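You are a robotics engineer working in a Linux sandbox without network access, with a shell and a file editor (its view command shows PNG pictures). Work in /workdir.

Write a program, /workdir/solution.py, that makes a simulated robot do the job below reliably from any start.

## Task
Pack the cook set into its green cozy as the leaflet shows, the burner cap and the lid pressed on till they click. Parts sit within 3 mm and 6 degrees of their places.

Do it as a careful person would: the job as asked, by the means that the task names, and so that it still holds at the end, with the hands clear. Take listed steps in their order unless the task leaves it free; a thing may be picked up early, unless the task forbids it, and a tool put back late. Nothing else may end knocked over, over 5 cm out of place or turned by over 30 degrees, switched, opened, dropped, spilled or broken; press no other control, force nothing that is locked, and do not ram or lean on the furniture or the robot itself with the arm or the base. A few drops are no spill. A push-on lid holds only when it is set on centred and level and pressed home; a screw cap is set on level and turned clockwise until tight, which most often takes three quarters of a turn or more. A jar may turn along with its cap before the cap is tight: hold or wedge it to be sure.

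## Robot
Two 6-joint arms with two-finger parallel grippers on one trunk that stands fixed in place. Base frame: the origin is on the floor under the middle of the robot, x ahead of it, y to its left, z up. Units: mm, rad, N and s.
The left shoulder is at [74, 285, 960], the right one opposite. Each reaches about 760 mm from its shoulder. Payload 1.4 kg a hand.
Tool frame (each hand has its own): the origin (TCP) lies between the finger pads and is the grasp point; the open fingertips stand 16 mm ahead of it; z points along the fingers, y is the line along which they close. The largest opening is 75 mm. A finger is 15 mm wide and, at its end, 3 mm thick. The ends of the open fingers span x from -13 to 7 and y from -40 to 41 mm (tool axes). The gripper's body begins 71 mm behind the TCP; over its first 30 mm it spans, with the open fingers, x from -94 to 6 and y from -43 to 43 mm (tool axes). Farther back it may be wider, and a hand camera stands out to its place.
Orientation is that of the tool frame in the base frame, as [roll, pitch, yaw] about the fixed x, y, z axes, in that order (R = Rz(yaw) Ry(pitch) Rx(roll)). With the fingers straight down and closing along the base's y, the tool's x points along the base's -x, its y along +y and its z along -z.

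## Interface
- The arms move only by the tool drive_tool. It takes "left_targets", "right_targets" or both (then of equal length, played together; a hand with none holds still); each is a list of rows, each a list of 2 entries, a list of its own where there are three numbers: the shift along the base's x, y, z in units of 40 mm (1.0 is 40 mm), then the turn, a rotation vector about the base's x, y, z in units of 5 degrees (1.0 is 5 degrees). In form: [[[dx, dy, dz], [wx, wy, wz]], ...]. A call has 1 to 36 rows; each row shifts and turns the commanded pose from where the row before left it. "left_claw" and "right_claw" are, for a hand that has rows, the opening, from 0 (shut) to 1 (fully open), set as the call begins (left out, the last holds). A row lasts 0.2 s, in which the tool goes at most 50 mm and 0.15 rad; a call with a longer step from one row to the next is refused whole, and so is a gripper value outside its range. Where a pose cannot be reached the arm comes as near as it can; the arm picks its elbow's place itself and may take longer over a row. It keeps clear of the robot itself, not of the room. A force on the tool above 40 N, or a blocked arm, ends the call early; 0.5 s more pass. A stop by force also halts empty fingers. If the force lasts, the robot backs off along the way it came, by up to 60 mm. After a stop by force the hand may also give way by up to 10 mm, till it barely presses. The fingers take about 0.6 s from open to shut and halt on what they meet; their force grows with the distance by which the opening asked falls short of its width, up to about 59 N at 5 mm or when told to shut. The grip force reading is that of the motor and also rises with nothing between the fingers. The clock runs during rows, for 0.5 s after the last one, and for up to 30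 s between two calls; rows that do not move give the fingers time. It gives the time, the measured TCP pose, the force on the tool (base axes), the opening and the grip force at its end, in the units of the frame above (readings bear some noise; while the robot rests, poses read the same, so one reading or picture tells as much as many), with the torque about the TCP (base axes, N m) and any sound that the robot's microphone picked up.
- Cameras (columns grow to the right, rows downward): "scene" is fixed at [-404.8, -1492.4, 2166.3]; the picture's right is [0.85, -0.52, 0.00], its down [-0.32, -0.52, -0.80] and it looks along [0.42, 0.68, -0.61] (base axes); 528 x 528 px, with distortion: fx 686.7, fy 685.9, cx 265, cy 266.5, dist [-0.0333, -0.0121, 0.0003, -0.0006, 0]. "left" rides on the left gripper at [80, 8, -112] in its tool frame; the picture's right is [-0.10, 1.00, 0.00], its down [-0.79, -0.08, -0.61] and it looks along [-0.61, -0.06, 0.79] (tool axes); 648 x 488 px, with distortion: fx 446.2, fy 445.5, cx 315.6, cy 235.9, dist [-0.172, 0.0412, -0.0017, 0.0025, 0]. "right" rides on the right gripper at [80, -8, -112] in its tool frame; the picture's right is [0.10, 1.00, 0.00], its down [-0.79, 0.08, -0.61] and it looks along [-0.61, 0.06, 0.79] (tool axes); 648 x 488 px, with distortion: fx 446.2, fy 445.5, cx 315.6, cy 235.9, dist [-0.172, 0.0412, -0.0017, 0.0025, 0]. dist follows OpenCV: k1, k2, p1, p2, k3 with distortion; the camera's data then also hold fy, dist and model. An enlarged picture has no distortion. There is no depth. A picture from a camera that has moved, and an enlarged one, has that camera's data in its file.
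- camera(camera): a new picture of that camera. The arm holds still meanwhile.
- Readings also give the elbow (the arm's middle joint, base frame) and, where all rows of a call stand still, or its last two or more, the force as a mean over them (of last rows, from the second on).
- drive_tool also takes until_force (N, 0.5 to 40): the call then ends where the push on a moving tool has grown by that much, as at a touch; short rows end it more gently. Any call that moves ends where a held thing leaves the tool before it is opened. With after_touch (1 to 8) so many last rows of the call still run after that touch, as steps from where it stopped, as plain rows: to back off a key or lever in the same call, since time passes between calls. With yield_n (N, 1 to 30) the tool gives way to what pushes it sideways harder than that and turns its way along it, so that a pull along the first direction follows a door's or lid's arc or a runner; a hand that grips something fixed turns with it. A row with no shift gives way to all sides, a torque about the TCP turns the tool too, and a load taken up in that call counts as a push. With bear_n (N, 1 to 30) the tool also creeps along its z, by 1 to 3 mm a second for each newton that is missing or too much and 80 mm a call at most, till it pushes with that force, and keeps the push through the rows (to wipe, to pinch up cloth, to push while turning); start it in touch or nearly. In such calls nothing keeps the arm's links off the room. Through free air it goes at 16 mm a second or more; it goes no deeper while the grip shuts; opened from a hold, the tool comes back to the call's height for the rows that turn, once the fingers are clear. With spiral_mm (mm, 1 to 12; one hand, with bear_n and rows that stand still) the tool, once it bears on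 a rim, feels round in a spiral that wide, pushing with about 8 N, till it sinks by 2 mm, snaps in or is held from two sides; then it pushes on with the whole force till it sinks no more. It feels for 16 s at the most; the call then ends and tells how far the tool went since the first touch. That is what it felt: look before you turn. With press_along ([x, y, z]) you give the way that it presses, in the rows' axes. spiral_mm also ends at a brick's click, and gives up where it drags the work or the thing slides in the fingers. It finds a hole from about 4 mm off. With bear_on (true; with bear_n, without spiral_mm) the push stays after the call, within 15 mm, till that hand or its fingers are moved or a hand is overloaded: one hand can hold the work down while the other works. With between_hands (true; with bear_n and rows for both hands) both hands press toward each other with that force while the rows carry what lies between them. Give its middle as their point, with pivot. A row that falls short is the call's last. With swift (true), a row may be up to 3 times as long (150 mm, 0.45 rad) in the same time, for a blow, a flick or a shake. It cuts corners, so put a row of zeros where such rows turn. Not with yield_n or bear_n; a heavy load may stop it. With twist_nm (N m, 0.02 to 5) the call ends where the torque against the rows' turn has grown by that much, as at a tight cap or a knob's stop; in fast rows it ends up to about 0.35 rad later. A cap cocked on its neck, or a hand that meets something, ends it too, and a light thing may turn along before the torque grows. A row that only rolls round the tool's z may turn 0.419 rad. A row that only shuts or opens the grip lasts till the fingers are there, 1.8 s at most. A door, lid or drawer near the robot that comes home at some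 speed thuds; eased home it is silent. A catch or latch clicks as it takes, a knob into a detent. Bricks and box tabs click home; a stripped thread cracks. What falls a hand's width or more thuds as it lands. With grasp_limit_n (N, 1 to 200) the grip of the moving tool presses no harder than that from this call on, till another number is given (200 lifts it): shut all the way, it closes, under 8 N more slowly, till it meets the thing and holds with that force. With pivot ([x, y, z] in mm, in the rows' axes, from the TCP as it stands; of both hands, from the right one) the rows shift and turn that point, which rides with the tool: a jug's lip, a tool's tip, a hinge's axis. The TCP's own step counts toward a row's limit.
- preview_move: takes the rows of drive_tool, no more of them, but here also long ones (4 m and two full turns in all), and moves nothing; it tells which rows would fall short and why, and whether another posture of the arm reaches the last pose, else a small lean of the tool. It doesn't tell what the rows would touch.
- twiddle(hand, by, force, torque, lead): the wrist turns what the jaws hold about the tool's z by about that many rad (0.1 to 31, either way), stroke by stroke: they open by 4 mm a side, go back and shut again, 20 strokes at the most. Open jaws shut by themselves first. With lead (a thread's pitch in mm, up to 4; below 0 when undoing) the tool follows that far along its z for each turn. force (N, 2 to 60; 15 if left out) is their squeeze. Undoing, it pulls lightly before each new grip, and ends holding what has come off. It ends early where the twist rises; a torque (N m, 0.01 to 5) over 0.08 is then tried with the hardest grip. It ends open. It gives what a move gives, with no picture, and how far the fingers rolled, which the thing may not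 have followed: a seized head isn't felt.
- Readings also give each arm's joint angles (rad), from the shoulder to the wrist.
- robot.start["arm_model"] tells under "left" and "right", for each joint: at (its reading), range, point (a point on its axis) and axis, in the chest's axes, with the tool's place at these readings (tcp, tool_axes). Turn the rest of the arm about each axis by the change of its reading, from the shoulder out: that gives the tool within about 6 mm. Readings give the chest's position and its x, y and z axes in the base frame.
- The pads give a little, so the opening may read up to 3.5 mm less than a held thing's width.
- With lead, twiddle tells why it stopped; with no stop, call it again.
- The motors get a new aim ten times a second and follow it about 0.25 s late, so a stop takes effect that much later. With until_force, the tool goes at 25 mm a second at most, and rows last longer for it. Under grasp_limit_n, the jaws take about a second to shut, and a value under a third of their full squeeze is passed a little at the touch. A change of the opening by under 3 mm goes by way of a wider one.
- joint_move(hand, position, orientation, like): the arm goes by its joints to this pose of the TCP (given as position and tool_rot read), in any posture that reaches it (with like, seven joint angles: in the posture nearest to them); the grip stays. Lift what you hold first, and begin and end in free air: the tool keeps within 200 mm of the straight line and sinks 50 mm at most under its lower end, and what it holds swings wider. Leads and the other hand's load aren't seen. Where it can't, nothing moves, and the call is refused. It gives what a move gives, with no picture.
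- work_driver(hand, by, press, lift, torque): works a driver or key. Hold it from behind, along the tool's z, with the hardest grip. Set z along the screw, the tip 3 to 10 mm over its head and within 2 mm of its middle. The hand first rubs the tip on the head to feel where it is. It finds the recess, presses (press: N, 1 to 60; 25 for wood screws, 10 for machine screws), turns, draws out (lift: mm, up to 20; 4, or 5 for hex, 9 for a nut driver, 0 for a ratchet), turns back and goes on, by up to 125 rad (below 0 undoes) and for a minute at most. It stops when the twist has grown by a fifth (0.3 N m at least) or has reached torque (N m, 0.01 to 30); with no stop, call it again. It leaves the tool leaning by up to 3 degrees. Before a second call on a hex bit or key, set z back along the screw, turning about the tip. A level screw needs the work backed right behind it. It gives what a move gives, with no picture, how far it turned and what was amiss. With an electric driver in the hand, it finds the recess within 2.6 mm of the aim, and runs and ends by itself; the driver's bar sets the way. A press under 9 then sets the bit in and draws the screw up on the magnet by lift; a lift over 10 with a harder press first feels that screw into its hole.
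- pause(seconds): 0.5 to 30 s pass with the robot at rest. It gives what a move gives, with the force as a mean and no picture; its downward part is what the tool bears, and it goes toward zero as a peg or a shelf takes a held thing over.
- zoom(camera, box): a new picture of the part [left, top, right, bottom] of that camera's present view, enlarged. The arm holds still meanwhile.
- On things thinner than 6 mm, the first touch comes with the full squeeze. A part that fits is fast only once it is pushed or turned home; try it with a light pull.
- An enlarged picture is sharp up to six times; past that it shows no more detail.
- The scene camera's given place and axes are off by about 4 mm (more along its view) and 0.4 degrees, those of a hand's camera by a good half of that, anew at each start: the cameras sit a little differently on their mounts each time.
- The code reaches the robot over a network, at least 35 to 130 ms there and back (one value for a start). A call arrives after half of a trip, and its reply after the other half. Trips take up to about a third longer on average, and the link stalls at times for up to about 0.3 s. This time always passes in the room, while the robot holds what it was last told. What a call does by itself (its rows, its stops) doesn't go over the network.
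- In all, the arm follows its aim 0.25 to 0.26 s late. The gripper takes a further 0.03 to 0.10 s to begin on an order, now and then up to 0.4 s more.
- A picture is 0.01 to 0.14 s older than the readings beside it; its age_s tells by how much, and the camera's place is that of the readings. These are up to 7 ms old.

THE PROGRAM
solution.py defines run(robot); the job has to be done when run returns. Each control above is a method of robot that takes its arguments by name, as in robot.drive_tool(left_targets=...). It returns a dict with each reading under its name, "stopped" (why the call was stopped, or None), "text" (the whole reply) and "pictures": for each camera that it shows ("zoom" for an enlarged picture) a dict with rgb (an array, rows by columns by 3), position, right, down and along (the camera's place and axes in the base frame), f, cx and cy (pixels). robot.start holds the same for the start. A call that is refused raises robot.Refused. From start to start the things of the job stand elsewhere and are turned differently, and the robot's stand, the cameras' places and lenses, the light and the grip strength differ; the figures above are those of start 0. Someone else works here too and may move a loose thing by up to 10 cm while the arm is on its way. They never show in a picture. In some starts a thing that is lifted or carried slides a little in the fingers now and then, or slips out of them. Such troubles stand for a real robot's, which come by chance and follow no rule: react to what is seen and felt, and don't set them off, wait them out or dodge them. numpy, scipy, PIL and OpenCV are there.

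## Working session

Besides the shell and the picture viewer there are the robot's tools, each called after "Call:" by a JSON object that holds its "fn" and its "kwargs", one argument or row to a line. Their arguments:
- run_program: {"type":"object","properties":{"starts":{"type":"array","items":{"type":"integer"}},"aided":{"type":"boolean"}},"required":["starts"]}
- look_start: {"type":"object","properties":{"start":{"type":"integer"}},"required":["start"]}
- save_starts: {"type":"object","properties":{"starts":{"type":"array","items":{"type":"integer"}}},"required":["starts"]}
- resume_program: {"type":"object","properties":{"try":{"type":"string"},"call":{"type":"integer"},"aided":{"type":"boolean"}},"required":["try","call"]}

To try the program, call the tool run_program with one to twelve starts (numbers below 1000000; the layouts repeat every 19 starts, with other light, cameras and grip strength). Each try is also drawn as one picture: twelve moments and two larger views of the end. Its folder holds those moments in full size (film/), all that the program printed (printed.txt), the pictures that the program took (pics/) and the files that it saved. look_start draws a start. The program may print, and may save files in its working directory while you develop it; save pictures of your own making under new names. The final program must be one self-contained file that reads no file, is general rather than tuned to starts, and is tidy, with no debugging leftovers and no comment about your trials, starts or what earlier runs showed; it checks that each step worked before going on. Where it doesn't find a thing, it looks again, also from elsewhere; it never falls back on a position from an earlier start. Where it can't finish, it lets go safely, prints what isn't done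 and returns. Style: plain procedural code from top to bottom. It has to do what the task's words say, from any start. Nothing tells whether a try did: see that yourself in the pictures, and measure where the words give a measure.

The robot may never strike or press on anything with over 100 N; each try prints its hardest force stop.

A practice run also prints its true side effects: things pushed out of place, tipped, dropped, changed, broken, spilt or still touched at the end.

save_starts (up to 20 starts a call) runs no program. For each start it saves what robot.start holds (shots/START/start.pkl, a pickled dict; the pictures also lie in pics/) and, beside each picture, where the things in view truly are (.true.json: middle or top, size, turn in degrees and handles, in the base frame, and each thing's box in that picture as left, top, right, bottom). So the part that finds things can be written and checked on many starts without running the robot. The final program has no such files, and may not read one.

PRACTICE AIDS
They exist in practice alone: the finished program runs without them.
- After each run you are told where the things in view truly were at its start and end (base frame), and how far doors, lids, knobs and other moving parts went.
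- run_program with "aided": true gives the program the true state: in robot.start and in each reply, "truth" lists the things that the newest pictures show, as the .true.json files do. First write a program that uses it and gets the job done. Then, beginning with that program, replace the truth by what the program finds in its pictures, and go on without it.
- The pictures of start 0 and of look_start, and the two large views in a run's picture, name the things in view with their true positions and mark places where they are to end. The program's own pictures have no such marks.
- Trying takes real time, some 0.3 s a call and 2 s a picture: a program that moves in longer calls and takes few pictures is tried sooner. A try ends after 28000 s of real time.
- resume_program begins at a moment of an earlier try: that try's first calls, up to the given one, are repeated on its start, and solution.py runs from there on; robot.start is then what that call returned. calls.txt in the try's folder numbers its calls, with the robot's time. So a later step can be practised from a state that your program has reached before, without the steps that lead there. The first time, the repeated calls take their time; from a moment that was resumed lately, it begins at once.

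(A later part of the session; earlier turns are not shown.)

```bash
cd /workdir; cat src/a_core.py src/b_plan.py
```

```text
"""Packs the cook set into its cozy.

Every part is a body of revolution. The hand cameras find each part's pose by fitting its edges;
a planner picks the arm and the grip, with a change of grip on the board where one is needed; the
part is then steered over its seat by sight, lowered, let go and checked in a new picture.

Lengths are in mm. A pose is a 4 x 4 matrix; a part's frame has its origin in the middle of its foot.
"""
import cv2
import numpy as np
from scipy.optimize import least_squares
from scipy.spatial.transform import Rotation

# ---------------------------------------------------------------- the cook set

ORDER = ['pot', 'caddy', 'burner', 'cap', 'match case', 'measure', 'flask', 'lid']
SMALL = ['burner', 'cap', 'match case', 'measure', 'flask']

# Wells of the caddy: x, y and the radius of the part that goes in.
WELLS = {'burner': (-36, 0, 22), 'flask': (18, 38, 16), 'measure': (44, -4, 13), 'match case': (10, -42, 11)}

# Outlines: x and y of an upright axis, and the (radius, height) profile turned about it.
SHAPE = {
    'cozy': [(0, 0, [(75.9, 0.4), (77, 2.5), (77, 34.1), (75.5, 36), (73, 36), (71, 33.5), (71, 5), (0, 5)])],
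    'pot': [(0, 0, [(66.5, 0), (70, 4.1), (70, 64.3), (71.2, 65.4), (70, 66.3), (68.6, 65), (68.6, 6.2), (66, 3), (0, 3)])],
    'caddy': [(0, 0, [(65.5, 0.8), (65.5, 2.7), (64.2, 4), (7, 4), (7, 51), (6.2, 52), (0, 52)])]
    + [(x, y, [(r + 3.5, 4), (r + 3.5, 16), (r + 2, 16), (r + 0.5, 13.7), (r + 0.5, 4)]) for x, y, r in WELLS.values()],
    'burner': [(0, 0, [(0, 0.2), (20.9, 0.2), (21.9, 1.5), (21.9, 30), (19.5, 30), (19.5, 36.1), (18.4, 38), (13, 38), (13, 6), (0, 6)])],
    'cap': [(0, 0, [(0, 0), (22.35, 0), (22.35, 11.9), (21.05, 13.5), (0, 13.5)])],
    'match case': [(0, 0, [(0, 0), (9.9, 0), (10.9, 0.9), (10.9, 40.7), (10.9, 50.1), (10.3, 51), (0, 51)])],
    'measure': [(0, 0, [(0, 0.1), (11.95, 0.1), (12.95, 1.1), (12.95, 42), (11.95, 42), (11.95, 1.9), (0, 1.9)])],
    'flask': [(0, 0, [(0, 0.2), (14.5, 0.2), (16, 1.8), (16, 33.9), (10.4, 39.7), (10.4, 50), (9.7, 51), (0, 51)])],
    'lid': [(0, 0, [(67, 0), (67, 6.8), (71.5, 6.8), (71.5, 7.7), (10.7, 7.7), (10.7, 23.7), (9.7, 25), (0, 25)])],
}
RADIUS = {name: max(r for r, _ in shape[0][2]) for name, shape in SHAPE.items()}
HEIGHT = {name: max(z for _, z in shape[0][2]) for name, shape in SHAPE.items()}

# Colours of a part, each with the heights between which it lies. The first one gives the part away.
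PAINT = {
    'cozy': [('green', 0, 36)], 'pot': [('grey', 0, 66)], 'caddy': [('orange', 0, 52)],
    'burner': [('gold', 0, 38)], 'cap': [('dark', 0, 13.5)], 'measure': [('blue', 30, 42), ('cool', 0, 30)],
    'match case': [('gold', 0, 40), ('grey', 41, 51)], 'flask': [('red', 40, 51), ('pale', 0, 39)],
    'lid': [('brown', 8, 25), ('grey', 0, 8)],
}

# The room that a part takes up, as rings: inner radius, outer radius, height.
RINGS = {
    'cozy': [(71, 77, 36)], 'pot': [(68.6, 71, 66)], 'caddy': [(0, 65.5, 16), (0, 7, 52)],
    'burner': [(0, 22, 38)], 'cap': [(0, 22.5, 13.5)], 'match case': [(0, 11, 51)],
    'measure': [(0, 13, 42)], 'flask': [(0, 16, 37), (0, 10.4, 51)], 'lid': [(0, 71.5, 8), (0, 10.7, 25)],
}

# Ways to hold a part: width between the pads, height on the part, distance from its axis, cost.
GRIPS = {
    'pot': [(2.6, 50, 69.7, 0), (2.6, 50, -69.7, 0), (2.6, 60, 69.7, 1.5), (2.6, 60, -69.7, 1.5)],
    'caddy': [(14, 36, 0, 0), (14, 43, 0, 0.3)],
    'burner': [(44, 20, 0, 0), (44, 25, 0, 0.4)],
    'cap': [(45, 7.5, 0, 0), (45, 9.5, 0, 0.6)],
    'match case': [(22, 32, 0, 0), (22, 42, 0, 0.2)],
    'measure': [(26, 28, 0, 0), (26, 35, 0, 0.3)],
    'flask': [(32, 25, 0, 0), (21, 47, 0, 0.8)],
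    'lid': [(21.4, 17, 0, 0)],
}

# Seats: what the part goes into, its place there, and how far it is lowered once it has entered.
SEAT = {'pot': ('cozy', (0, 0, 5), 31), 'caddy': ('pot', (0, 0, 3), 63),
        'cap': ('burner', (0, 0, 30), 8), 'lid': ('pot', (0, 0, 59.2), 7)}
SEAT.update({name: ('caddy', (x, y, 4), 12) for name, (x, y, _) in WELLS.items()})

BOARD = np.array([300.0, 760.0, 9.0])
WORK_AREA = 560.0  # the arms stay within this of the board's middle, to the left and right
SURVEY = [(360, 40), (580, 60), (620, 340), (360, 350)]  # spots that each hand looks at: ahead, and to its side
SEARCH = [(x, y) for x in (280, 450, 620) for y in (0, 160, 320, 460)]
LEAFLET = np.array([135.0, 420.0, 265.0])  # its face: run, width and rise

# ---------------------------------------------------------------- the robot

SIDE = {'right': 1, 'left': -1}
UPPER_ARM, FOREARM, WRIST, BEND = 264.0, 252.24, 74.0, 0.2402
TOOL = np.array([44.0, 0.0, 166.4])
JOINT_MIN = np.array([-2.583, -1.536, BEND + 0.2, -1.536, 0.035, -2.059])
JOINT_MAX = np.array([3.019, 2.059, 3.054, 1.536, 3.107, 2.059])
MOUNT_FRONT, MOUNT_TOP, MOUNT_RADIUS = 168.0, 895.0, 70.0  # the plate that carries the arms, and their feet on it
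FULL_OPENING = 75.0
PINCH = np.array([0.5, 0.0, 12.0])  # the point between the pads that is brought onto a part
UP = np.array([0.0, 0.0, 1.0])
STIFFNESS = np.array([75, 78, 75, 11.5, 12, 12])  # N m per rad
TREMBLE = np.array([6, 15, -15, 12, -10, 10]) / 1000  # just enough to free each joint from its friction
REGRASP_COST = 5.0
SURE = 0.42  # the likeness above which a close look counts as showing the part
HELD, SEATED = 0.48, 0.56  # the presence above which a part counts as in the hand, and as in its seat

# What is known: the parts' poses, the board and the leaflet, and each arm's state.
world = {}
arms = {}


# ---------------------------------------------------------------- geometry

def unit(v):
    return v / (np.linalg.norm(v, axis=-1, keepdims=True) + 1e-12)


def shift(p):
    p = np.asarray(p, float)
    T = np.broadcast_to(np.eye(4), p.shape[:-1] + (4, 4)).copy()
    T[..., :3, 3] = p
    return T


def turn(vector):
    vector = np.asarray(vector, float)
    T = shift(0 * vector)
    T[..., :3, :3] = Rotation.from_rotvec(vector.reshape(-1, 3)).as_matrix().reshape(vector.shape[:-1] + (3, 3))
    return T


def about(axis, angle):
    return turn(np.multiply.outer(angle, np.eye(3)['xyz'.index(axis)]))


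def inverse(T):
    return np.linalg.inv(T)


def apply(T, points):
    points = np.asarray(points, float)
    offset = T[..., None, :3, 3] if points.ndim > 1 else T[..., :3, 3]
    return points @ np.swapaxes(T[..., :3, :3], -1, -2) + offset


def turn_between(A, B):
    """The rotation vector, in the base frame, that takes pose A to pose B."""
    return Rotation.from_matrix(B[:3, :3] @ A[:3, :3].T).as_rotvec()


def tilt(T):
    return np.degrees(np.arccos(np.clip(T[2, 2], -1, 1)))


def heading(T):
    return np.arctan2(T[1, 0] - T[0, 1], T[0, 0] + T[1, 1])


def level(T):
    return shift(T[:3, 3]) @ about('z', heading(T))


def raised(T, height):
    return shift(UP * height) @ T


def middle(name, T):
    return apply(T, UP * HEIGHT[name] / 2)


# ---------------------------------------------------------------- kinematics

def link_frames(hand, q):
    """The frames of the six links and of the tool, for joint angles of shape (..., 6)."""
    s = SIDE[hand]
    steps = [shift([60, -300 * s, 960]) @ about('z', s * q[..., 0]),
             shift([20, 0, 0]) @ about('y', q[..., 1]),
             shift(UP * UPPER_ARM) @ about('y', q[..., 2] - BEND),
             shift(UP * FOREARM) @ about('y', q[..., 3] + BEND),
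             shift(UP * WRIST) @ about('x', s * (q[..., 4] - np.pi / 2)),
             about('z', s * q[..., 5]),
             shift(TOOL)]
    frames = [steps[0]]
    for step in steps[1:]:
        frames.append(frames[-1] @ step)
    return frames


def forward(hand, q):
    return link_frames(hand, q)[-1]


def joints_for(hand, T):
    """Joint angles for tool poses; for a pose out of reach the elbow is as straight as it goes."""
    s = SIDE[hand]
    wrist = apply(T, -TOOL) - [60, -300 * s, 960]
    swing = np.arctan2(wrist[..., 1], wrist[..., 0])
    R = about('z', -swing) @ T
    pitch = np.arctan2(R[..., 0, 2], R[..., 2, 2]) % (2 * np.pi)
    x = np.hypot(wrist[..., 0], wrist[..., 1]) - 20 - WRIST * np.sin(pitch)
    z = wrist[..., 2] - WRIST * np.cos(pitch)
    elbow = np.arccos(np.clip((x * x + z * z - UPPER_ARM ** 2 - FOREARM ** 2) / (2 * UPPER_ARM * FOREARM), -1, 0.978))
    shoulder = np.arctan2(x, z) - np.arctan2(FOREARM * np.sin(elbow), UPPER_ARM + FOREARM * np.cos(elbow))
    return np.stack([s * swing, shoulder, elbow + BEND, pitch - shoulder - elbow - BEND,
                     np.pi / 2 - s * np.arcsin(np.clip(R[..., 1, 2], -1, 1)),
                     s * np.arctan2(R[..., 1, 0], R[..., 1, 1])], -1)


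def joint_torques(hand, q, point, force):
    """Torques (N m) that a force on a point of the tool puts on the joints."""
    frames = link_frames(hand, q)
    at, s = apply(frames[-1], point), SIDE[hand]
    axes = [(2, s), (1, 1), (1, 1), (1, 1), (0, s), (2, s)]
    return np.stack([sign * (F[..., :3, k] * np.cross(at - F[..., :3, 3], force)).sum(-1) / 1000
                     for F, (k, sign) in zip(frames, axes)], -1)


def joint_error(hand, q, calibration=None):
    """By how much the true joint angles differ from the readings: offsets, and sag under the hand's weight."""
    c = arms[hand]['calibration'] if calibration is None else calibration
    return c[:6] + c[6:12] * joint_torques(hand, q, [-40, 0, -110], -10 * UP)


def true_pose(hand, q, calibration=None):
    return forward(hand, q + joint_error(hand, q, calibration))


def readings_for(hand, T):
    q = joints_for(hand, T)
    return q - joint_error(hand, q - joint_error(hand, q))


def finger_sections(width, side):
    """Cross sections of a finger from its tip to its root, four corners each, in the tool frame."""
    sections = [(16, 6, -5, 3.2), (-12, 6, -32, 8.4), (-35, 6, -60, 18), (-43, 6, -95, 22), (-62, 6, -95, 24)]
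    return np.array([[(x, side * (width / 2 + y), z) for x, y in ((front, 0), (back, 0), (back, thick), (front, thick))]
                     for z, front, back, thick in sections], float)


def box_points(low, high, step):
    axes = [np.linspace(a, b, int(np.ceil((b - a) / step)) + 1) for a, b in zip(low, high)]
    grid = np.stack(np.meshgrid(*axes), -1).reshape(-1, 3)
    return grid[((grid == low) | (grid == high)).sum(1) >= 1]


def hand_points(width):
    """Points on the fingers, the gripper's body, the wrist and the camera, in the tool frame."""
    points = [box_points((-94, -44, -101), (8, 44, -62), 26), box_points((-110, -66, -215), (22, 66, -150), 66),
              box_points((74, -19, -133), (97, 19, -107), 23), np.linspace((10, 0, -105), (70, 0, -110), 4)]
    for side in (1, -1):
        sections = finger_sections(width, side)
        for near, far, count in zip(sections, sections[1:], (10, 6, 3, 2)):
            corners = np.linspace(near, far, count, endpoint=False)
            points += [corners.reshape(-1, 3), corners[::2, 2:].mean(1)]
    return np.vstack(points)


PARKING = {hand: shift([290, y, 1000]) @ about('y', np.pi - 0.15) for hand, y in (('left', 350), ('right', -350))}


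# ---------------------------------------------------------------- planning

def ring_distance(name, points):
    r, z, distance = np.hypot(points[..., 0], points[..., 1]), points[..., 2], np.inf
    for inner, outer, height in RINGS[name]:
        across = np.maximum(inner - r, r - outer) if inner else r - outer
        along = np.maximum(-z, z - height)
        distance = np.minimum(distance, np.hypot(np.maximum(across, 0), np.maximum(along, 0))
                              + np.minimum(np.maximum(across, along), 0))
    return distance


def off_board(points):
    """How far points lie outside the board's outline (below zero: inside)."""
    local = apply(inverse(world['board']), points)
    return np.maximum(np.abs(local[..., 0]) - BOARD[0] / 2, np.abs(local[..., 1]) - BOARD[1] / 2)


def ground(points):
    """Height of the board or the table under points."""
    return world['top'] - BOARD[2] * (off_board(points) > 0)


def clearance(points, skip=()):
    """Least distance from each set of points, shape (..., n, 3), to the robot's body, the table and what stands on it."""
    flat = points.reshape(-1, 3)
    above = flat[:, 2] - world['top']
    distance = np.minimum(above + BOARD[2], np.maximum(above, off_board(flat))) * 2.5
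    distance = np.minimum(distance, WORK_AREA - np.abs(flat[:, 1] - world['board'][1, 3]))
    distance = np.minimum(distance, np.maximum(flat[:, 0] - MOUNT_FRONT, flat[:, 2] - MOUNT_TOP))
    distance = np.minimum(distance, np.hypot(flat[:, 0] - 60, np.abs(flat[:, 1]) - 300) - MOUNT_RADIUS)
    if 'leaflet' in world:
        x, y, z = apply(inverse(world['leaflet']), flat).T
        face = (LEAFLET[0] * z - LEAFLET[2] * x) / np.hypot(LEAFLET[0], LEAFLET[2])
        distance = np.minimum(distance, np.maximum(face, np.abs(y) - LEAFLET[1] / 2))
    low = np.flatnonzero(above < 130)
    x, y = flat[low, 0], flat[low, 1]
    for name, T in world['parts'].items():
        if name not in skip:
            centre, reach = middle(name, T), RADIUS[name] + 50
            near = low[(np.abs(x - centre[0]) < reach) & (np.abs(y - centre[1]) < reach)]
            distance[near] = np.minimum(distance[near], ring_distance(name, apply(inverse(T), flat[near])))
    return distance.reshape(points.shape[:-1]).min(-1)


def joint_margin(hand, poses):
    q = joints_for(hand, poses) - arms[hand]['calibration'][:6]
    return np.minimum(q - JOINT_MIN, JOINT_MAX - q).min(-1)


def rate_poses(hand, poses, width, lift, least, ample, skip=()):
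    """Cost of tool poses: it grows near joint limits and obstacles, and is infinite where they don't do."""
    flat = poses.reshape(-1, 4, 4)
    cost = np.full(len(flat), np.inf)
    parked = PARKING['left' if hand == 'right' else 'right'][:3, 3]
    apart = np.linalg.norm((apply(flat, -TOOL) - parked)[:, :2], axis=1) > 190
    index = np.flatnonzero((flat[:, 2, 2] < -0.63) & apart)
    margin = np.minimum(joint_margin(hand, flat[index]), joint_margin(hand, raised(flat[index], lift)))
    index, margin = index[margin > 0.07], margin[margin > 0.07]
    points = hand_points(width)
    for start in range(0, len(index), 300):
        chunk = slice(start, start + 300)
        room = clearance(apply(flat[index[chunk]], points), skip)
        tight = 4 * np.clip((ample - room) / (ample - least), 0, 1) ** 2 + 0.3 * np.clip(1 - room / (3 * ample), 0, 1)
        strained = 3 * np.clip((0.3 - margin[chunk]) / 0.23, 0, 1) ** 2 + 0.5 * np.clip(1 - margin[chunk], 0, 1)
        cost[index[chunk]] = np.where(room > least, tight + strained, np.inf)
    return cost.reshape(poses.shape[:-2])


def screened(name, T, eyes):
    """The share of the part at T that other parts hide from each of these eyes."""
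    points = apply(T, np.outer([0.2, 0.6, 1], UP * HEIGHT[name]))
    covered = np.zeros(3 * len(eyes), bool)
    for other, P in world['parts'].items():
        if other != name and np.linalg.norm((P - T)[:2, 3]) < RADIUS[other] + 90:
            local = inverse(P)
            covered |= hidden(SHAPE[other], np.tile(apply(local, points), (len(eyes), 1)), np.repeat(apply(local, eyes), 3, 0))
    return covered.reshape(-1, 3).mean(1)


def pick_opening(width):
    return min(width + 18, FULL_OPENING)


def release_opening(width):
    return width + 6


def grasp_table(name):
    """Tool poses in the part's frame by grip, lean and heading, and each one's own cost."""
    leans = np.radians(np.arange(-180, 180, 5) if name in SMALL else np.arange(-20, 60, 5))
    headings = about('z', np.radians(np.arange(0, 360, 10)))
    poses, costs = [], []
    for width, height, offset, cost in GRIPS[name]:
        leaning = shift([0, offset, height]) @ about('y', np.pi - leans) @ shift(-PINCH)
        room = ring_distance(name, apply(leaning, hand_points(width + 4))).min(-1)
        awkward = np.minimum(np.abs(leans - np.radians(5)), 1.5) ** 2 + 2 * (name == 'cap') * (leans < 0)
        poses.append(headings @ leaning[:, None])
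        costs.append(np.where((room > 1.5) | (offset != 0), cost + 1.5 * awkward, np.inf))
    return np.array(poses), np.array(costs)[:, :, None]


def rate_place(name, T, table, seated=False):
    """Cost of holding the part at pose T, by hand, grip, lean and heading."""
    cost = np.empty((len(SIDE),) + table.shape[:3], np.float32)
    for h, hand in enumerate(SIDE):
        for g, (width, *_) in enumerate(GRIPS[name]):
            if seated:
                cost[h, g] = rate_poses(hand, T @ table[g], release_opening(width), 80, 1.5, 7, [name])
            else:
                cost[h, g] = rate_poses(hand, T @ table[g], pick_opening(width), 45, 2.5, 12, [name])
                fine = np.isfinite(cost[h, g])
                eyes = (T @ table[g][fine] @ arms[hand]['camera'])[:, :3, 3]
                cost[h, g][fine] += 3 * screened(name, T, eyes + 25 * UP) ** 2
    return cost


def free_spots(name):
    """Places on the board where the part can be set down for a change of grip."""
    reach = max(RADIUS[name], HEIGHT[name] / 2)
    grid = np.stack(np.meshgrid(np.arange(-120, 121, 15), np.arange(-345, 346, 15), [0]), -1).reshape(-1, 3)
    points = apply(world['board'], grid)
    points[:, 2] = world['top']
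    room = 2 * (-off_board(points) - reach)
    for other, T in world['parts'].items():
        if other != name:
            gap = np.linalg.norm((points - middle(other, T))[:, :2], axis=1)
            room = np.minimum(room, gap - reach - max(RADIUS[other], HEIGHT[other] / 2))
    spots = []
    for i in np.argsort(-room):
        if room[i] > 10 and all(np.linalg.norm(points[i] - spot) > 55 for spot in spots):
            spots.append(points[i])
    return spots


def plan_carry(name, tried):
    """The next carry of the part toward its seat: hand, grip, tool pose in the part's frame, where the part
    is to go and whether that is the seat. Picks like those tried (hands and tool poses) are shunned.
    None if there is no way."""
    table, own = grasp_table(name)
    start, goal = world['parts'][name], seat_pose(name)
    start = rested(name, start) if is_flat(name, start) else start
    turns_freely = name != 'caddy'

    def by_grasp(cost):
        return cost.min(-1, keepdims=True) if turns_freely else cost

    pick = rate_place(name, start, table) + own
    for hand, tool in tried:
        apart = inverse(tool) @ start @ table
        alike = np.clip((np.trace(apart, axis1=-2, axis2=-1) - 3.5) / 0.5, 0, 1) * (np.linalg.norm(apart[..., :3, 3], axis=-1) < 35)
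        pick[list(SIDE).index(hand)] += 2 * alike
    places, costs = [goal], [rate_place(name, goal, table, seated=True)]
    onward = [0.0]
    if (by_grasp(pick) + by_grasp(costs[0])).min() > REGRASP_COST:
        spots = free_spots(name)
        for spot in spots:
            cost = rate_place(name, shift(spot), table)
            for k in [0] if turns_freely else range(0, 36, 2):
                places.append(shift(spot) @ about('z', np.radians(10 * k)))
                costs.append(np.roll(cost, -k, -1))
        if tilt(start) > 45 and name in SMALL:
            lying = shift(UP * RADIUS[name]) @ about('y', np.pi / 2) @ shift(-UP * HEIGHT[name] / 2)
            for spot in spots[:6]:
                for angle in np.radians(np.arange(0, 360, 45)):
                    places.append(shift(spot) @ about('z', angle) @ lying)
                    costs.append(rate_place(name, places[-1], table) + 0.5)
        reduced = np.array([by_grasp(cost) for cost in costs])
        onward = np.r_[0, np.full(len(places) - 1, np.inf)]
        for _ in range(3):
            to_go = (reduced + onward[:, None, None, None, None]).min(0)
            onward[1:] = REGRASP_COST + (reduced[1:] + own + to_go).min((1, 2, 3, 4))
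    totals = [by_grasp(pick) + by_grasp(cost) + rest for cost, rest in zip(costs, onward)]
    best = int(np.argmin([total.min() for total in totals]))
    if np.isinf(totals[best].min()):
        return None
    h, g, lean, k = np.unravel_index(totals[best].argmin(), totals[best].shape)
    k_pick, k_put = (pick[h, g, lean].argmin(), costs[best][h, g, lean].argmin()) if turns_freely else (k, k)
    return {'hand': list(SIDE)[h], 'width': GRIPS[name][g][0], 'grasp': table[g, lean, k_pick],
            'place': places[best] @ about('z', np.radians(10 * (k_put - k_pick))), 'seat': best == 0,
            'info': 'g%d lean %d cost %.1f (pick %.1f put %.1f)' % (g, (lean * 5 - (180 if name in SMALL else 20)), totals[best].min(), pick[h, g, lean, k_pick], costs[best][h, g, lean, k_put]),  #dev
            }


def seat_pose(name):
    parent, place, _ = SEAT[name]
    T = world['parts'][parent]
    if name == 'caddy':
        T = shift(T[:3, 3]) @ about('z', heading(world['board']) - np.pi / 2)
    return level(T) @ shift(place)
```

```bash
cd /workdir; cat src/c_move.py src/d_see.py src/e_fit.py
```

```text
# ---------------------------------------------------------------- moving

def take_readings(reply):
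    for hand, arm in arms.items():
        arm['read'] = shift(reply[hand + '_position'])
        arm['read'][:3, :3] = Rotation.from_euler('xyz', reply[hand + '_tool_rot']).as_matrix()
        arm['width'] = reply[hand + '_width']


def tool_pose(hand):
    return true_pose(hand, joints_for(hand, arms[hand]['read']))


def as_read(hand, T):
    """The pose that the readings show when the tool truly is at T."""
    return forward(hand, readings_for(hand, T))


def drive(robot, hand, poses, opening=None, **options):
    """Commands poses, as the readings count them, one to a row."""
    arm = arms[hand]
    if opening is not None:
        options[hand + '_claw'] = float(np.clip(opening / FULL_OPENING, 0, 1))
    poses = [T for A, B in zip([arm['command']] + poses, poses) for T in line(A, B, 43)]
    for start in range(0, len(poses), 36):
        rows = []
        for T in poses[start:start + 36]:
            step, spin = T[:3, 3] - arm['command'][:3, 3], turn_between(arm['command'], T)
            rows.append([(step / 40).tolist(), (np.degrees(spin) / 5).tolist()])
            arm['command'] = T
        reply = robot.drive_tool(**{hand + '_targets': rows}, **options)
        take_readings(reply)
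        arm['heard'] += str(reply.get('heard', ''))
        note_reply(hand, reply)  #dev
        if reply['stopped'] or 'out of reach' in reply['text']:
            arm['command'] = arm['read']
            break
    return reply


def line(A, B, step=30.0):
    """Rows from pose A to pose B."""
    move, spin = B[:3, 3] - A[:3, 3], turn_between(A, B)
    count = int(np.ceil(max(np.linalg.norm(move) / step, np.linalg.norm(spin) * 300 / step, 1)))
    return [shift(A[:3, 3] + s * move) @ turn(s * spin) @ shift(-A[:3, 3]) @ A for s in np.arange(1, count + 1) / count]


def paced(poses):
    """Rows picked from a dense path so that the tool starts and stops gently."""
    lengths = [max(np.linalg.norm(B[:3, 3] - A[:3, 3]), 320 * np.linalg.norm(turn_between(A, B)))
               for A, B in zip(poses, poses[1:])]
    along, rows, last = np.r_[0, np.cumsum(lengths)], [], 0.0
    for T, s in zip(poses[1:-1], along[1:-1]):
        if s - last > min(34, 8 + 0.7 * last, 4 + 0.8 * (along[-1] - s)):
            rows.append(T)
            last = s
    return rows + [poses[-1]]


def load_points(hand):
    """Points on the part that the hand holds, in the tool frame."""
    if not arms[hand]['holds']:
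        return np.zeros((0, 3))
    name, held = arms[hand]['holds']
    angles = np.linspace(0, 2 * np.pi, 24, endpoint=False)
    return apply(held, [(outer * np.cos(a), outer * np.sin(a), z)
                        for _, outer, height in RINGS[name] for z in (0, height) for a in angles])


def route(hand, goal, width):
    """A dense path of joint angles to the goal: up as far as is needed, across by the joints, and down."""
    start = true_pose(hand, joints_for(hand, arms[hand]['command']))
    points = np.vstack([hand_points(width)[::2], load_points(hand)])
    best = None
    for height in world['top'] + np.array([0, 70, 100, 130, 160, 190, 220]):
        upright = [readings_for(hand, np.array([T] + line(T, raised(T, max(height - T[2, 3], 0)), 5))) for T in (start, goal)]
        legs = [leg.clip(JOINT_MIN + 0.01, JOINT_MAX - 0.01) for leg in upright]
        count = int(np.abs(legs[0][-1] - legs[1][-1]).dot([800, 500, 400, 320, 320, 320]) / 6) + 2
        across = np.linspace(legs[0][-1], legs[1][-1], count)
        path = np.vstack([legs[0], across, legs[1][::-1]])
        swept = apply(true_pose(hand, across[::2]), points)
        room = min(clearance(swept).min(), swept[..., 2].min() - world['top'] - 50)
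        if best is None or room > best[0] + 1:
            best = room, path
        if room > 18:
            break
    note('route', hand, 'room %.0f' % best[0]) if best[0] < 12 else None  #dev
    return best[1]


def travel(robot, hand, goal, opening=None):
    """Takes the tool to a pose, clear of everything. Tells whether it got there."""
    arm = arms[hand]
    for other in SIDE:
        if other != hand and not arms[other]['parked'] and goal is not PARKING[hand]:
            park(robot, other)
    arm['parked'], arm['rests'], arm['droop'] = False, 0, np.zeros(6)
    start = arm['command']
    path = forward(hand, route(hand, goal, max(arm['width'], opening or 0)))
    reply = drive(robot, hand, paced(path) + [path[-1]], opening)
    if reply['stopped'] and not (arm['holds'] and arm['width'] < 1):
        passed = np.linalg.norm((path - arm['read'])[:, :3, 3], axis=1).argmin()
        drive(robot, hand, line(arm['command'], path[passed]) + paced([*path[passed::-1], start]))
    return not reply['stopped'] and np.linalg.norm((arm['read'] - path[-1])[:3, 3]) < 25


def park(robot, hand):
    travel(robot, hand, PARKING[hand])
    arms[hand]['parked'] = True


def aim_for(hand, goal, push=0.0):
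    """The pose to command for the tool to come to rest at the goal, or to push straight down there (N)."""
    q = readings_for(hand, goal)
    return forward(hand, q + arms[hand]['droop'] + joint_torques(hand, q, PINCH, -push * UP) / STIFFNESS)


def glide(robot, hand, goal, step, push=0.0):
    """Goes straight to a pose close by. A slight tremble, which dies away there, keeps the joints from sticking."""
    aim = aim_for(hand, goal, push)
    rows = joints_for(hand, np.array(line(arms[hand]['command'], aim, step) + [aim] * 8))
    swing = np.r_[np.full(len(rows) - 8, 0.9), np.linspace(0.9, 0.3, 7), 0] * (-1) ** np.arange(len(rows))
    return drive(robot, hand, list(forward(hand, rows + np.outer(swing, TREMBLE))))


def learn_droop(hand, goal):
    """Learns from the tool's rest near the goal by how much the joints droop there, less with each time.
    Tells whether it is close."""
    arm = arms[hand]
    miss = (as_read(hand, goal) - arm['read'])[:3, 3]
    error = readings_for(hand, goal) - joints_for(hand, arm['read'])
    arm['rests'] += 1
    arm['droop'] = np.clip(arm['droop'] + max(1 / (arm['rests'] + 0.5), 0.25) * error, -0.05, 0.05)
    note('  settle', miss, 'droop', arm['droop'] * 1000)  #dev
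    return np.linalg.norm(miss * [1, 1, 0.6]) < 2.2


def settle(robot, hand, goal):
    """Glides to a pose in free air, again if it comes to rest off it."""
    for _ in range(3):
        glide(robot, hand, goal, 6)
        if learn_droop(hand, goal):
            break


def set_fingers(robot, hand, opening, **options):
    return drive(robot, hand, [arms[hand]['command']] * 5, opening, **options)


# ---------------------------------------------------------------- pictures

def project(pic, points):
    """Pixels of points given in the camera's frame."""
    depth = np.maximum(points[..., 2], 1)
    x, y = (points[..., 0] / depth).clip(-1.3, 1.3), (points[..., 1] / depth).clip(-1.3, 1.3)
    k1, k2, p1, p2, _ = pic['dist']
    r2 = x * x + y * y
    radial = 1 + k1 * r2 + k2 * r2 * r2
    return np.stack([pic['cx'] + pic['f'] * (x * radial + 2 * p1 * x * y + p2 * (r2 + 2 * x * x)),
                     pic['cy'] + pic['fy'] * (y * radial + p1 * (r2 + 2 * y * y) + 2 * p2 * x * y)], -1)


def camera_pose(pic):
    return true_pose(pic['hand'], pic['joints']) @ arms[pic['hand']]['camera']


def on_plane(pic, pixels, height):
    """Where the rays through pixels meet a level plane."""
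    matrix = np.array([[pic['f'], 0, pic['cx']], [0, pic['fy'], pic['cy']], [0, 0, 1]])
    xy = cv2.undistortPointsIter(np.array(pixels, float).reshape(-1, 1, 2), matrix, pic['dist'], None, None, (3, 10, 1e-3))
    C = camera_pose(pic)
    rays = np.c_[xy[:, 0], np.ones(len(xy))] @ C[:3, :3].T
    return C[:3, 3] + rays * ((height - C[2, 3]) / np.minimum(rays[:, 2], -0.01))[:, None]


def sample(image, pixels):
    """The image's values at pixels; zero outside it."""
    u, v = np.round(pixels[..., 0]).astype(int), np.round(pixels[..., 1]).astype(int)
    rows, columns = image.shape
    return image[v.clip(0, rows - 1), u.clip(0, columns - 1)] * ((u > 1) & (u < columns - 2) & (v > 1) & (v < rows - 2))


def hand_mask(pic, margin):
    """The pixels that the camera's own hand covers."""
    mask = np.zeros(pic['rgb'].shape[:2], np.uint8)
    pieces = [box_points((-94, -44, -101), (8, 44, -62), 200)]
    for side in (1, -1):
        sections = finger_sections(pic['width'], side)
        pieces += [np.vstack(pair) for pair in zip(sections, sections[1:])]
    for piece in pieces:
        corners = (piece[:, None] + margin * np.r_[np.eye(3), -np.eye(3)]).reshape(-1, 3)
        seen = apply(inverse(arms[pic['hand']]['camera']), corners)
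        hull = cv2.convexHull((seen[:, :2] / np.maximum(seen[:, 2:], 5)).astype(np.float32))[:, 0]
        outline = np.linspace(hull, np.roll(hull, -1, 0), 8, axis=1).reshape(-1, 2)
        cv2.fillPoly(mask, [np.round(project(pic, np.c_[outline, np.ones(len(outline))])).astype(np.int32)], 1)
    return mask > 0


def given_pose(picture):
    T = shift(picture['position'])
    T[:3, :3] = Rotation.from_matrix(np.c_[picture['right'], picture['down'], picture['along']]).as_matrix()
    return T


def photo(robot, hand, centre=None, radius=0):
    """A new picture of a hand's camera: the whole view, or the part round a ball, enlarged.
    The camera's place that comes with it tells the tool's pose more steadily than the readings do."""
    arm = arms[hand]
    if centre is None:
        reply = robot.camera(camera=hand)
    else:
        seen = apply(inverse(tool_pose(hand) @ arm['camera']), centre)
        size = np.array(arm['lens']['rgb'].shape[1::-1], float)
        half = size / 2 * np.clip(2 * arm['lens']['f'] * radius / max(seen[2], 50) / size[1], 0.2, 0.98)
        pixel = np.clip(project(arm['lens'], seen), half, size - half)
        reply = robot.zoom(camera=hand, box=[int(v) for v in np.r_[pixel - half, pixel + half]])
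    picture = reply['pictures'][hand if centre is None else 'zoom']
    arm['mounts'].append((inverse(arm['read']) @ given_pose(picture))[:3, 3])
    arm['mount'][:3, 3] = np.mean(arm['mounts'], 0)
    arm['read'] = given_pose(picture) @ inverse(arm['mount'])
    pic = {'rgb': np.asarray(picture['rgb'], np.uint8), 'f': picture['f'], 'fy': picture.get('fy', picture['f']),
           'cx': picture['cx'], 'cy': picture['cy'], 'dist': np.array(picture.get('dist', np.zeros(5)), float),
           'hand': hand, 'joints': joints_for(hand, arm['read']), 'width': arm['width']}
    note_photo(pic, reply)  #dev
    return pic


def view_pose(hand, target, distance, slant, facing, part):
    """A tool pose from which the camera sees the target above the fingers, about so far off and so many
    degrees from the vertical; with facing, looking in that direction of the compass; with a part (name and
    pose), past what might hide it. Also its cost."""
    distances, leans, headings = np.meshgrid(distance * np.array([0.85, 1, 1.2, 1.5]),
                                             np.radians(np.arange(-30, 41, 10)), np.radians(np.arange(0, 360, 15)))
    attitude = about('z', headings) @ about('y', np.pi - leans)
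    camera = attitude @ arms[hand]['camera']
    ray = camera[..., :3, :3] @ unit(np.array([0, -0.21, 1]))
    poses = shift(target - ray * distances[..., None] - camera[..., :3, 3]) @ attitude
    cost = rate_poses(hand, poses, FULL_OPENING, 0, 25, 45) + 6 * np.abs(np.log(distances / distance))
    cost += ((np.degrees(np.arccos(-ray[..., 2])) - slant) / 12) ** 2 + np.maximum(230 - poses[..., 0, 3], 0) / 10
    if facing is None:
        cost += 0.5 * np.abs(joints_for(hand, poses)[..., 5])
    else:
        cost += 5 * (1 - np.cos(headings - facing))
    if part:
        cost += 8 * screened(*part, (poses @ arms[hand]['camera'])[..., :3, 3].reshape(-1, 3)).reshape(cost.shape)
    best = np.unravel_index(cost.argmin(), cost.shape)
    return poses[best], cost[best]


def look_at(robot, hands, target, distance, slant, facing=None, part=None):
    """Points the camera of the best placed of these hands at the target. Gives that hand, or None."""
    views = {hand: view_pose(hand, np.asarray(target, float), distance, slant, facing, part) for hand in hands}
    hand = min(hands, key=lambda h: views[h][1] + 1.5 * arms[h]['parked'])
    if np.isinf(views[hand][1]):
        return None
    travel(robot, hand, views[hand][0], FULL_OPENING)
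    drive(robot, hand, [arms[hand]['command']])
    return hand


# ---------------------------------------------------------------- fitting a shape to a picture

def tones(pic):
    """Adds to a picture a sharp and a blurred copy, its colour classes and the pixels free of the hand."""
    if 'free' not in pic:
        lifted = pic['rgb'].astype(np.float32) + 20
        pic['sharp'], pic['blurred'] = cv2.GaussianBlur(lifted, (0, 0), 0.8), cv2.GaussianBlur(lifted, (0, 0), 2.2)
        pic['free'] = ~hand_mask(pic, arms[pic['hand']]['mask margin'])
        a, b, light = chroma(pic, arms[pic['hand']]['cast'])
        grey = (np.abs(a - 0.02) < 0.16) & (b > -0.2) & (b < 0.22)
        red = (a > 0.4) & (b < 0.1 + 0.2 * a)
        pic['colour'] = {
            'green': (a < -0.15) & (b > 0.15), 'blue': (a < -0.08) & (a + b < -0.35) & (b < -0.15),
            'cool': (a < 0.08) & (b < 0.1),
            'orange': (a > 0.38 + 0.25 * b) & (b > 0.1 + 0.2 * a), 'gold': (b > 0.5) & (a > 0) & (a < 0.38 + 0.25 * b),
            'brown': (a > 0.08 + 0.6 * b) & (a > 0.2) & (a < 0.7) & (b > 0.1), 'red': red, 'grey': grey,
            'pale': red | (np.abs(a - 0.04) < 0.16) & (np.abs(b - 0.05) < 0.25) & (light > np.median(light) - 0.45),
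            'dark': (np.abs(a) < 0.3) & (np.abs(b) < 0.45) & (light < np.median(light[pic['free']]) - 0.45),
            'wood': (np.abs(a - 0.19) < 0.12) & (np.abs(b - 0.33) < 0.15)}
    return pic


def chroma(pic, cast):
    """Red over green, green over blue and brightness, as logarithms."""
    red, green, blue = np.log(cv2.GaussianBlur(pic['rgb'], (0, 0), 0.8).astype(np.float32) + 6).transpose(2, 0, 1)
    return red - green - cast[0], green - blue - cast[1], (red + green + blue) / 3


def hidden(shape, points, eye):
    """Which points the shape hides from the eye; all in the shape's frame."""
    result = np.zeros(len(points), bool)
    dx, dy, dz = unit(eye - points).T + 1e-9
    for cx, cy, profile in shape:
        x, y, z = (points - [cx, cy, 0]).T
        for (r0, z0), (r1, z1) in zip(profile, profile[1:]):
            if abs(z1 - z0) < 0.25:
                t = (z0 - z) / dz
                r = np.hypot(x + t * dx, y + t * dy)
                result |= (t > 0.9) & (r > min(r0, r1)) & (r < max(r0, r1))
                continue
            slope = (r1 - r0) / (z1 - z0)
            r = r0 + slope * (z - z0)
            a, b, c = dx * dx + dy * dy - (slope * dz) ** 2, x * dx + y * dy - r * slope * dz, x * x + y * y - r * r
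            square = b * b - a * c
            for t in (-b + np.sqrt(np.abs(square)) * [[1], [-1]]) / (a + 1e-12):
                height = z + t * dz
                result |= (square > 1e-4) & (t > 0.7) & (height > min(z0, z1)) & (height < max(z0, z1))
    return result


def in_sight(pic, shape, T, points, others):
    """Which points of the shape at T the picture shows: not behind itself, the other shapes or the hand."""
    C, placed = camera_pose(pic), apply(T, points)
    index = np.flatnonzero(sample(tones(pic)['free'], project(pic, apply(inverse(C), placed))))
    for body, pose in [(shape, T), *others]:
        local = inverse(pose)
        index = index[~hidden(body, apply(local, placed[index]), apply(local, C[:3, 3]))]
    return index


def edges(shape, eye, step):
    """Points on the shape's circles and on its outline as the eye sees it, with their tangents."""
    points, tangents = [], []
    for cx, cy, profile in shape:
        for r, z in profile:
            if r > 0:
                a = np.linspace(0, 2 * np.pi, int(max(16, 2 * np.pi * r / step)), endpoint=False)
                points.append(np.c_[cx + r * np.cos(a), cy + r * np.sin(a), 0 * a + z])
                tangents.append(np.c_[-np.sin(a), np.cos(a), 0 * a])
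        away, bearing = np.hypot(eye[0] - cx, eye[1] - cy), np.arctan2(eye[1] - cy, eye[0] - cx)
        for (r0, z0), (r1, z1) in zip(profile, profile[1:]):
            cosine = (r0 + (r1 - r0) / (z1 - z0) * (eye[2] - z0)) / away if z1 - z0 > 2 else 1
            for a in bearing + np.arccos(cosine) * np.array([1, -1]) if abs(cosine) < 1 else []:
                ends = np.array([(cx + r * np.cos(a), cy + r * np.sin(a), z) for r, z in ((r0, z0), (r1, z1))])
                count = int(max(2, (z1 - z0) / step))
                points.append(np.linspace(*ends, 2 * count + 1)[1::2])
                tangents.append(np.tile(unit(ends[1] - ends[0]), (count, 1)))
    return np.vstack(points), np.vstack(tangents)


def scale_at(pic, point):
    """Pixels to the mm."""
    return pic['f'] / np.linalg.norm(camera_pose(pic)[:3, 3] - point)


def visible_edges(pic, shape, T, others):
    """The edge points in sight, their tangents, and their length in mm. Of the black cap only the outline shows."""
    step = max(5 / scale_at(pic, T[:3, 3]), shape[0][2][1][0] / 40, 0.8)
    eye = apply(inverse(T), camera_pose(pic)[:3, 3])
    points, tangents = edges(shape, eye, step)
    index = in_sight(pic, shape, T, points, others)
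    if shape is SHAPE['cap']:
        index = index[~hidden(shape, points[index], 2 * points[index] - eye)]
    return points[index], tangents[index], len(index) * step


def match_edges(pic, points, tangents, sigma):
    """For edge points in the camera's frame: their pixels and normals, how far along the normal the
    picture's edge lies, and how sure that is. Edges count less the more sigmas they lie off."""
    pixels = project(pic, points)
    along = unit(project(pic, points + 0.1 * tangents) - pixels)
    normals = np.c_[-along[:, 1], along[:, 0]]
    image, step = (pic['blurred'], 1.5) if sigma > 4.5 else (pic['sharp'], 0.5)
    count = int((3 * sigma + 2) / step)
    offsets = step * np.arange(-count, count + 1)
    lines = (pixels[:, None] + normals[:, None] * offsets[:, None]).astype(np.float32)
    values = cv2.remap(image, lines[..., 0], lines[..., 1], cv2.INTER_LINEAR, borderMode=cv2.BORDER_REPLICATE)
    slope = values[:, 2:] - values[:, :-2]
    contrast = np.linalg.norm(slope, axis=2)
    before, peak, after = contrast[:, :-2], contrast[:, 1:-1], contrast[:, 2:]
    is_peak = (peak >= before) & (peak > after)
    at = is_peak * (offsets[2:-2] + step / 2 * (before - after) / np.minimum(before - 2 * peak + after, -1e-9))
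    strength = np.linalg.norm(slope[:, 1:-1] / values[:, 2:-2], axis=2)
    weight = is_peak * np.minimum(strength, 0.08) ** 2 * np.exp(-0.5 * (at / sigma) ** 2)
    total = weight.sum(1)
    return pixels, normals, (weight * at).sum(1) / (total + 1e-12), total / (total + 0.02 ** 2)


def fit(pic, shape, guess, spread, sigmas, others=(), axes=np.eye(3)):
    """Moves a shape from the guess till its edges lie on the picture's. Spread tells how far off the guess
    may be along the three axes (mm) and about them (degrees). Sigmas go from coarse to fine."""
    to_camera, T = inverse(camera_pose(pic)), guess
    pivot = UP * max(z for _, z in shape[0][2]) / 2
    frame = np.kron(np.eye(2), axes)
    prior = frame @ np.diag(np.r_[spread[:3], np.radians(spread[3:])] ** -2.0) @ frame.T
    for sigma in sigmas:
        points, tangents, _ = visible_edges(pic, shape, T, others)
        if len(points) < 8:
            break
        for _ in range(3):
            centre, placed = apply(T, pivot), apply(T, points)
            pixels, normals, offsets, weights = match_edges(
                pic, apply(to_camera, placed), tangents @ (to_camera @ T)[:3, :3].T, sigma)
            pull = np.stack([((project(pic, apply(to_camera, placed + 0.01 * axis)) - pixels) * normals).sum(1) * 100
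                             for axis in np.eye(3)], 1)
            jacobian = np.c_[pull, np.cross(placed - centre, pull)]
            noise = np.hypot(0.6 * sigma, 0.15 * scale_at(pic, centre))
            weights = weights * min(1, 120 / (weights.sum() + 1e-9)) / noise ** 2
            strayed = np.r_[centre - apply(guess, pivot), turn_between(guess, T)]
            change = np.linalg.solve(jacobian.T @ (jacobian * weights[:, None]) + prior,
                                     jacobian.T @ (weights * offsets) - prior @ strayed)
            if len(shape) == 1:
                change[3:] -= T[:3, 2] * (T[:3, 2] @ change[3:])
            T = shift(centre + change[:3]) @ turn(change[3:]) @ shift(-centre) @ T
    return T


def narrowing(pic, T, off):
    """Sigmas for a guess that may be so many mm off."""
    start = np.clip(off * scale_at(pic, T[:3, 3]), 1.5, 24)
    return list(np.geomspace(start, 1, int(np.log(start) / np.log(1.6)) + 2)) + [1]


def edge_score(pic, shape, T, others=(), sigma=1.0):
    """The share of the shape's visible edges that the picture shows, and their length in mm."""
    points, tangents, length = visible_edges(pic, shape, T, others)
    if len(points) < 8:
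        return 0.0, 0.0
    seen = inverse(camera_pose(pic)) @ T
    _, _, offsets, weights = match_edges(pic, apply(seen, points), tangents @ seen[:3, :3].T, sigma)
    return float((weights * np.exp(-0.5 * (offsets / sigma) ** 2)).mean()), length


def surface(name):
    """Points spread over a part's surface, and their weights: inner faces, which mirror other things, count little."""
    points, weights, step = [], [], RADIUS[name] / 7
    for cx, cy, profile in SHAPE[name]:
        for (r0, z0), (r1, z1) in zip(profile, profile[1:]):
            length = np.hypot(r1 - r0, z1 - z0)
            k = np.arange(int(np.pi * (r0 + r1) * length / step ** 2) if length > 2 else 0)
            s, a = 0.1 + 0.8 * (k + 0.5) / max(len(k), 1), 2.4 * k
            points.append(np.c_[cx + (r0 + s * (r1 - r0)) * np.cos(a), cy + (r0 + s * (r1 - r0)) * np.sin(a), z0 + s * (z1 - z0)])
            weights += [0.1 if z1 < z0 else 1.0] * len(k)
    return np.vstack(points), np.array(weights)


def colour_score(pic, name, T, others=()):
    """How well the picture shows the part's colours at T, and not all round it."""
    to_camera, (points, weights) = inverse(camera_pose(pic)), surface(name)
    index = in_sight(pic, SHAPE[name], T, points, others)
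    points, weights = points[index], weights[index]
    pixels, shares = project(pic, apply(to_camera @ T, points)), []
    for colour, low, high in PAINT[name]:
        section = (points[:, 2] >= low) & (points[:, 2] <= high)
        if section.sum() > 2:
            shares.append(np.average(sample(pic['colour'][colour], pixels[section]), weights=weights[section]))
    if not shares:
        return 0.0
    spilt = 0.0
    if name in SMALL or name == 'cozy':
        outline = project(pic, apply(to_camera @ T, edges(SHAPE[name], UP * 500 + 1, 3)[0]))
        hull = cv2.convexHull(outline.astype(np.float32))[:, 0]
        ring = np.linspace(hull, np.roll(hull, -1, 0), 3, endpoint=False).reshape(-1, 2)
        ring += unit(ring - outline.mean(0)) * (2 + 2.5 * scale_at(pic, T[:3, 3]))
        spilt = sample(pic['colour'][PAINT[name][0][0]] & pic['free'], ring).mean()
    return float(np.sqrt(np.mean(shares) * min(shares)) * (1 - spilt))


def mouth_score(pic, T):
    """How well the measure's end that faces the camera agrees with T: its mouth is darker than its rim."""
    seen = inverse(camera_pose(pic)) @ T
    mouth = inverse(seen)[2, 3] > HEIGHT['measure'] / 2
    angles = np.linspace(0, 2 * np.pi, 36)
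    rim, inside = (sample(tones(pic)['sharp'][..., 2], project(pic, apply(seen, np.c_[
        r * np.cos(angles), r * np.sin(angles), 0 * angles + mouth * HEIGHT['measure']]))) for r in (12.4, 9.5))
    step = np.median(np.log((rim + 1) / (inside + 1)))
    note('   mouth', mouth, step, 'view %.0f' % np.degrees(np.arccos(abs(unit(inverse(seen)[:3, 3])[2])))) if DEV.get('mouth') else None  #dev
    return 1 - 0.3 * abs(np.clip(step / 0.2, 0, 1) - mouth)


def likeness(pic, name, T, others=()):
    """From 0 to 1: how surely the picture shows the part at T."""
    score, length = edge_score(pic, SHAPE[name], T, others)
    score *= colour_score(pic, name, T, others) * min(1, length / (5 * RADIUS[name]))
    return score * mouth_score(pic, T) if name == 'measure' else score


def presence(pic, name, T, others=()):
    """Likeness for a part in the hand or in the pot, where shade and reflections leave little of its colours."""
    score, length = edge_score(pic, SHAPE[name], T, others)
    return score * (0.75 + 0.25 * colour_score(pic, name, T, others)) * min(1, length / (4 * RADIUS[name]))
```

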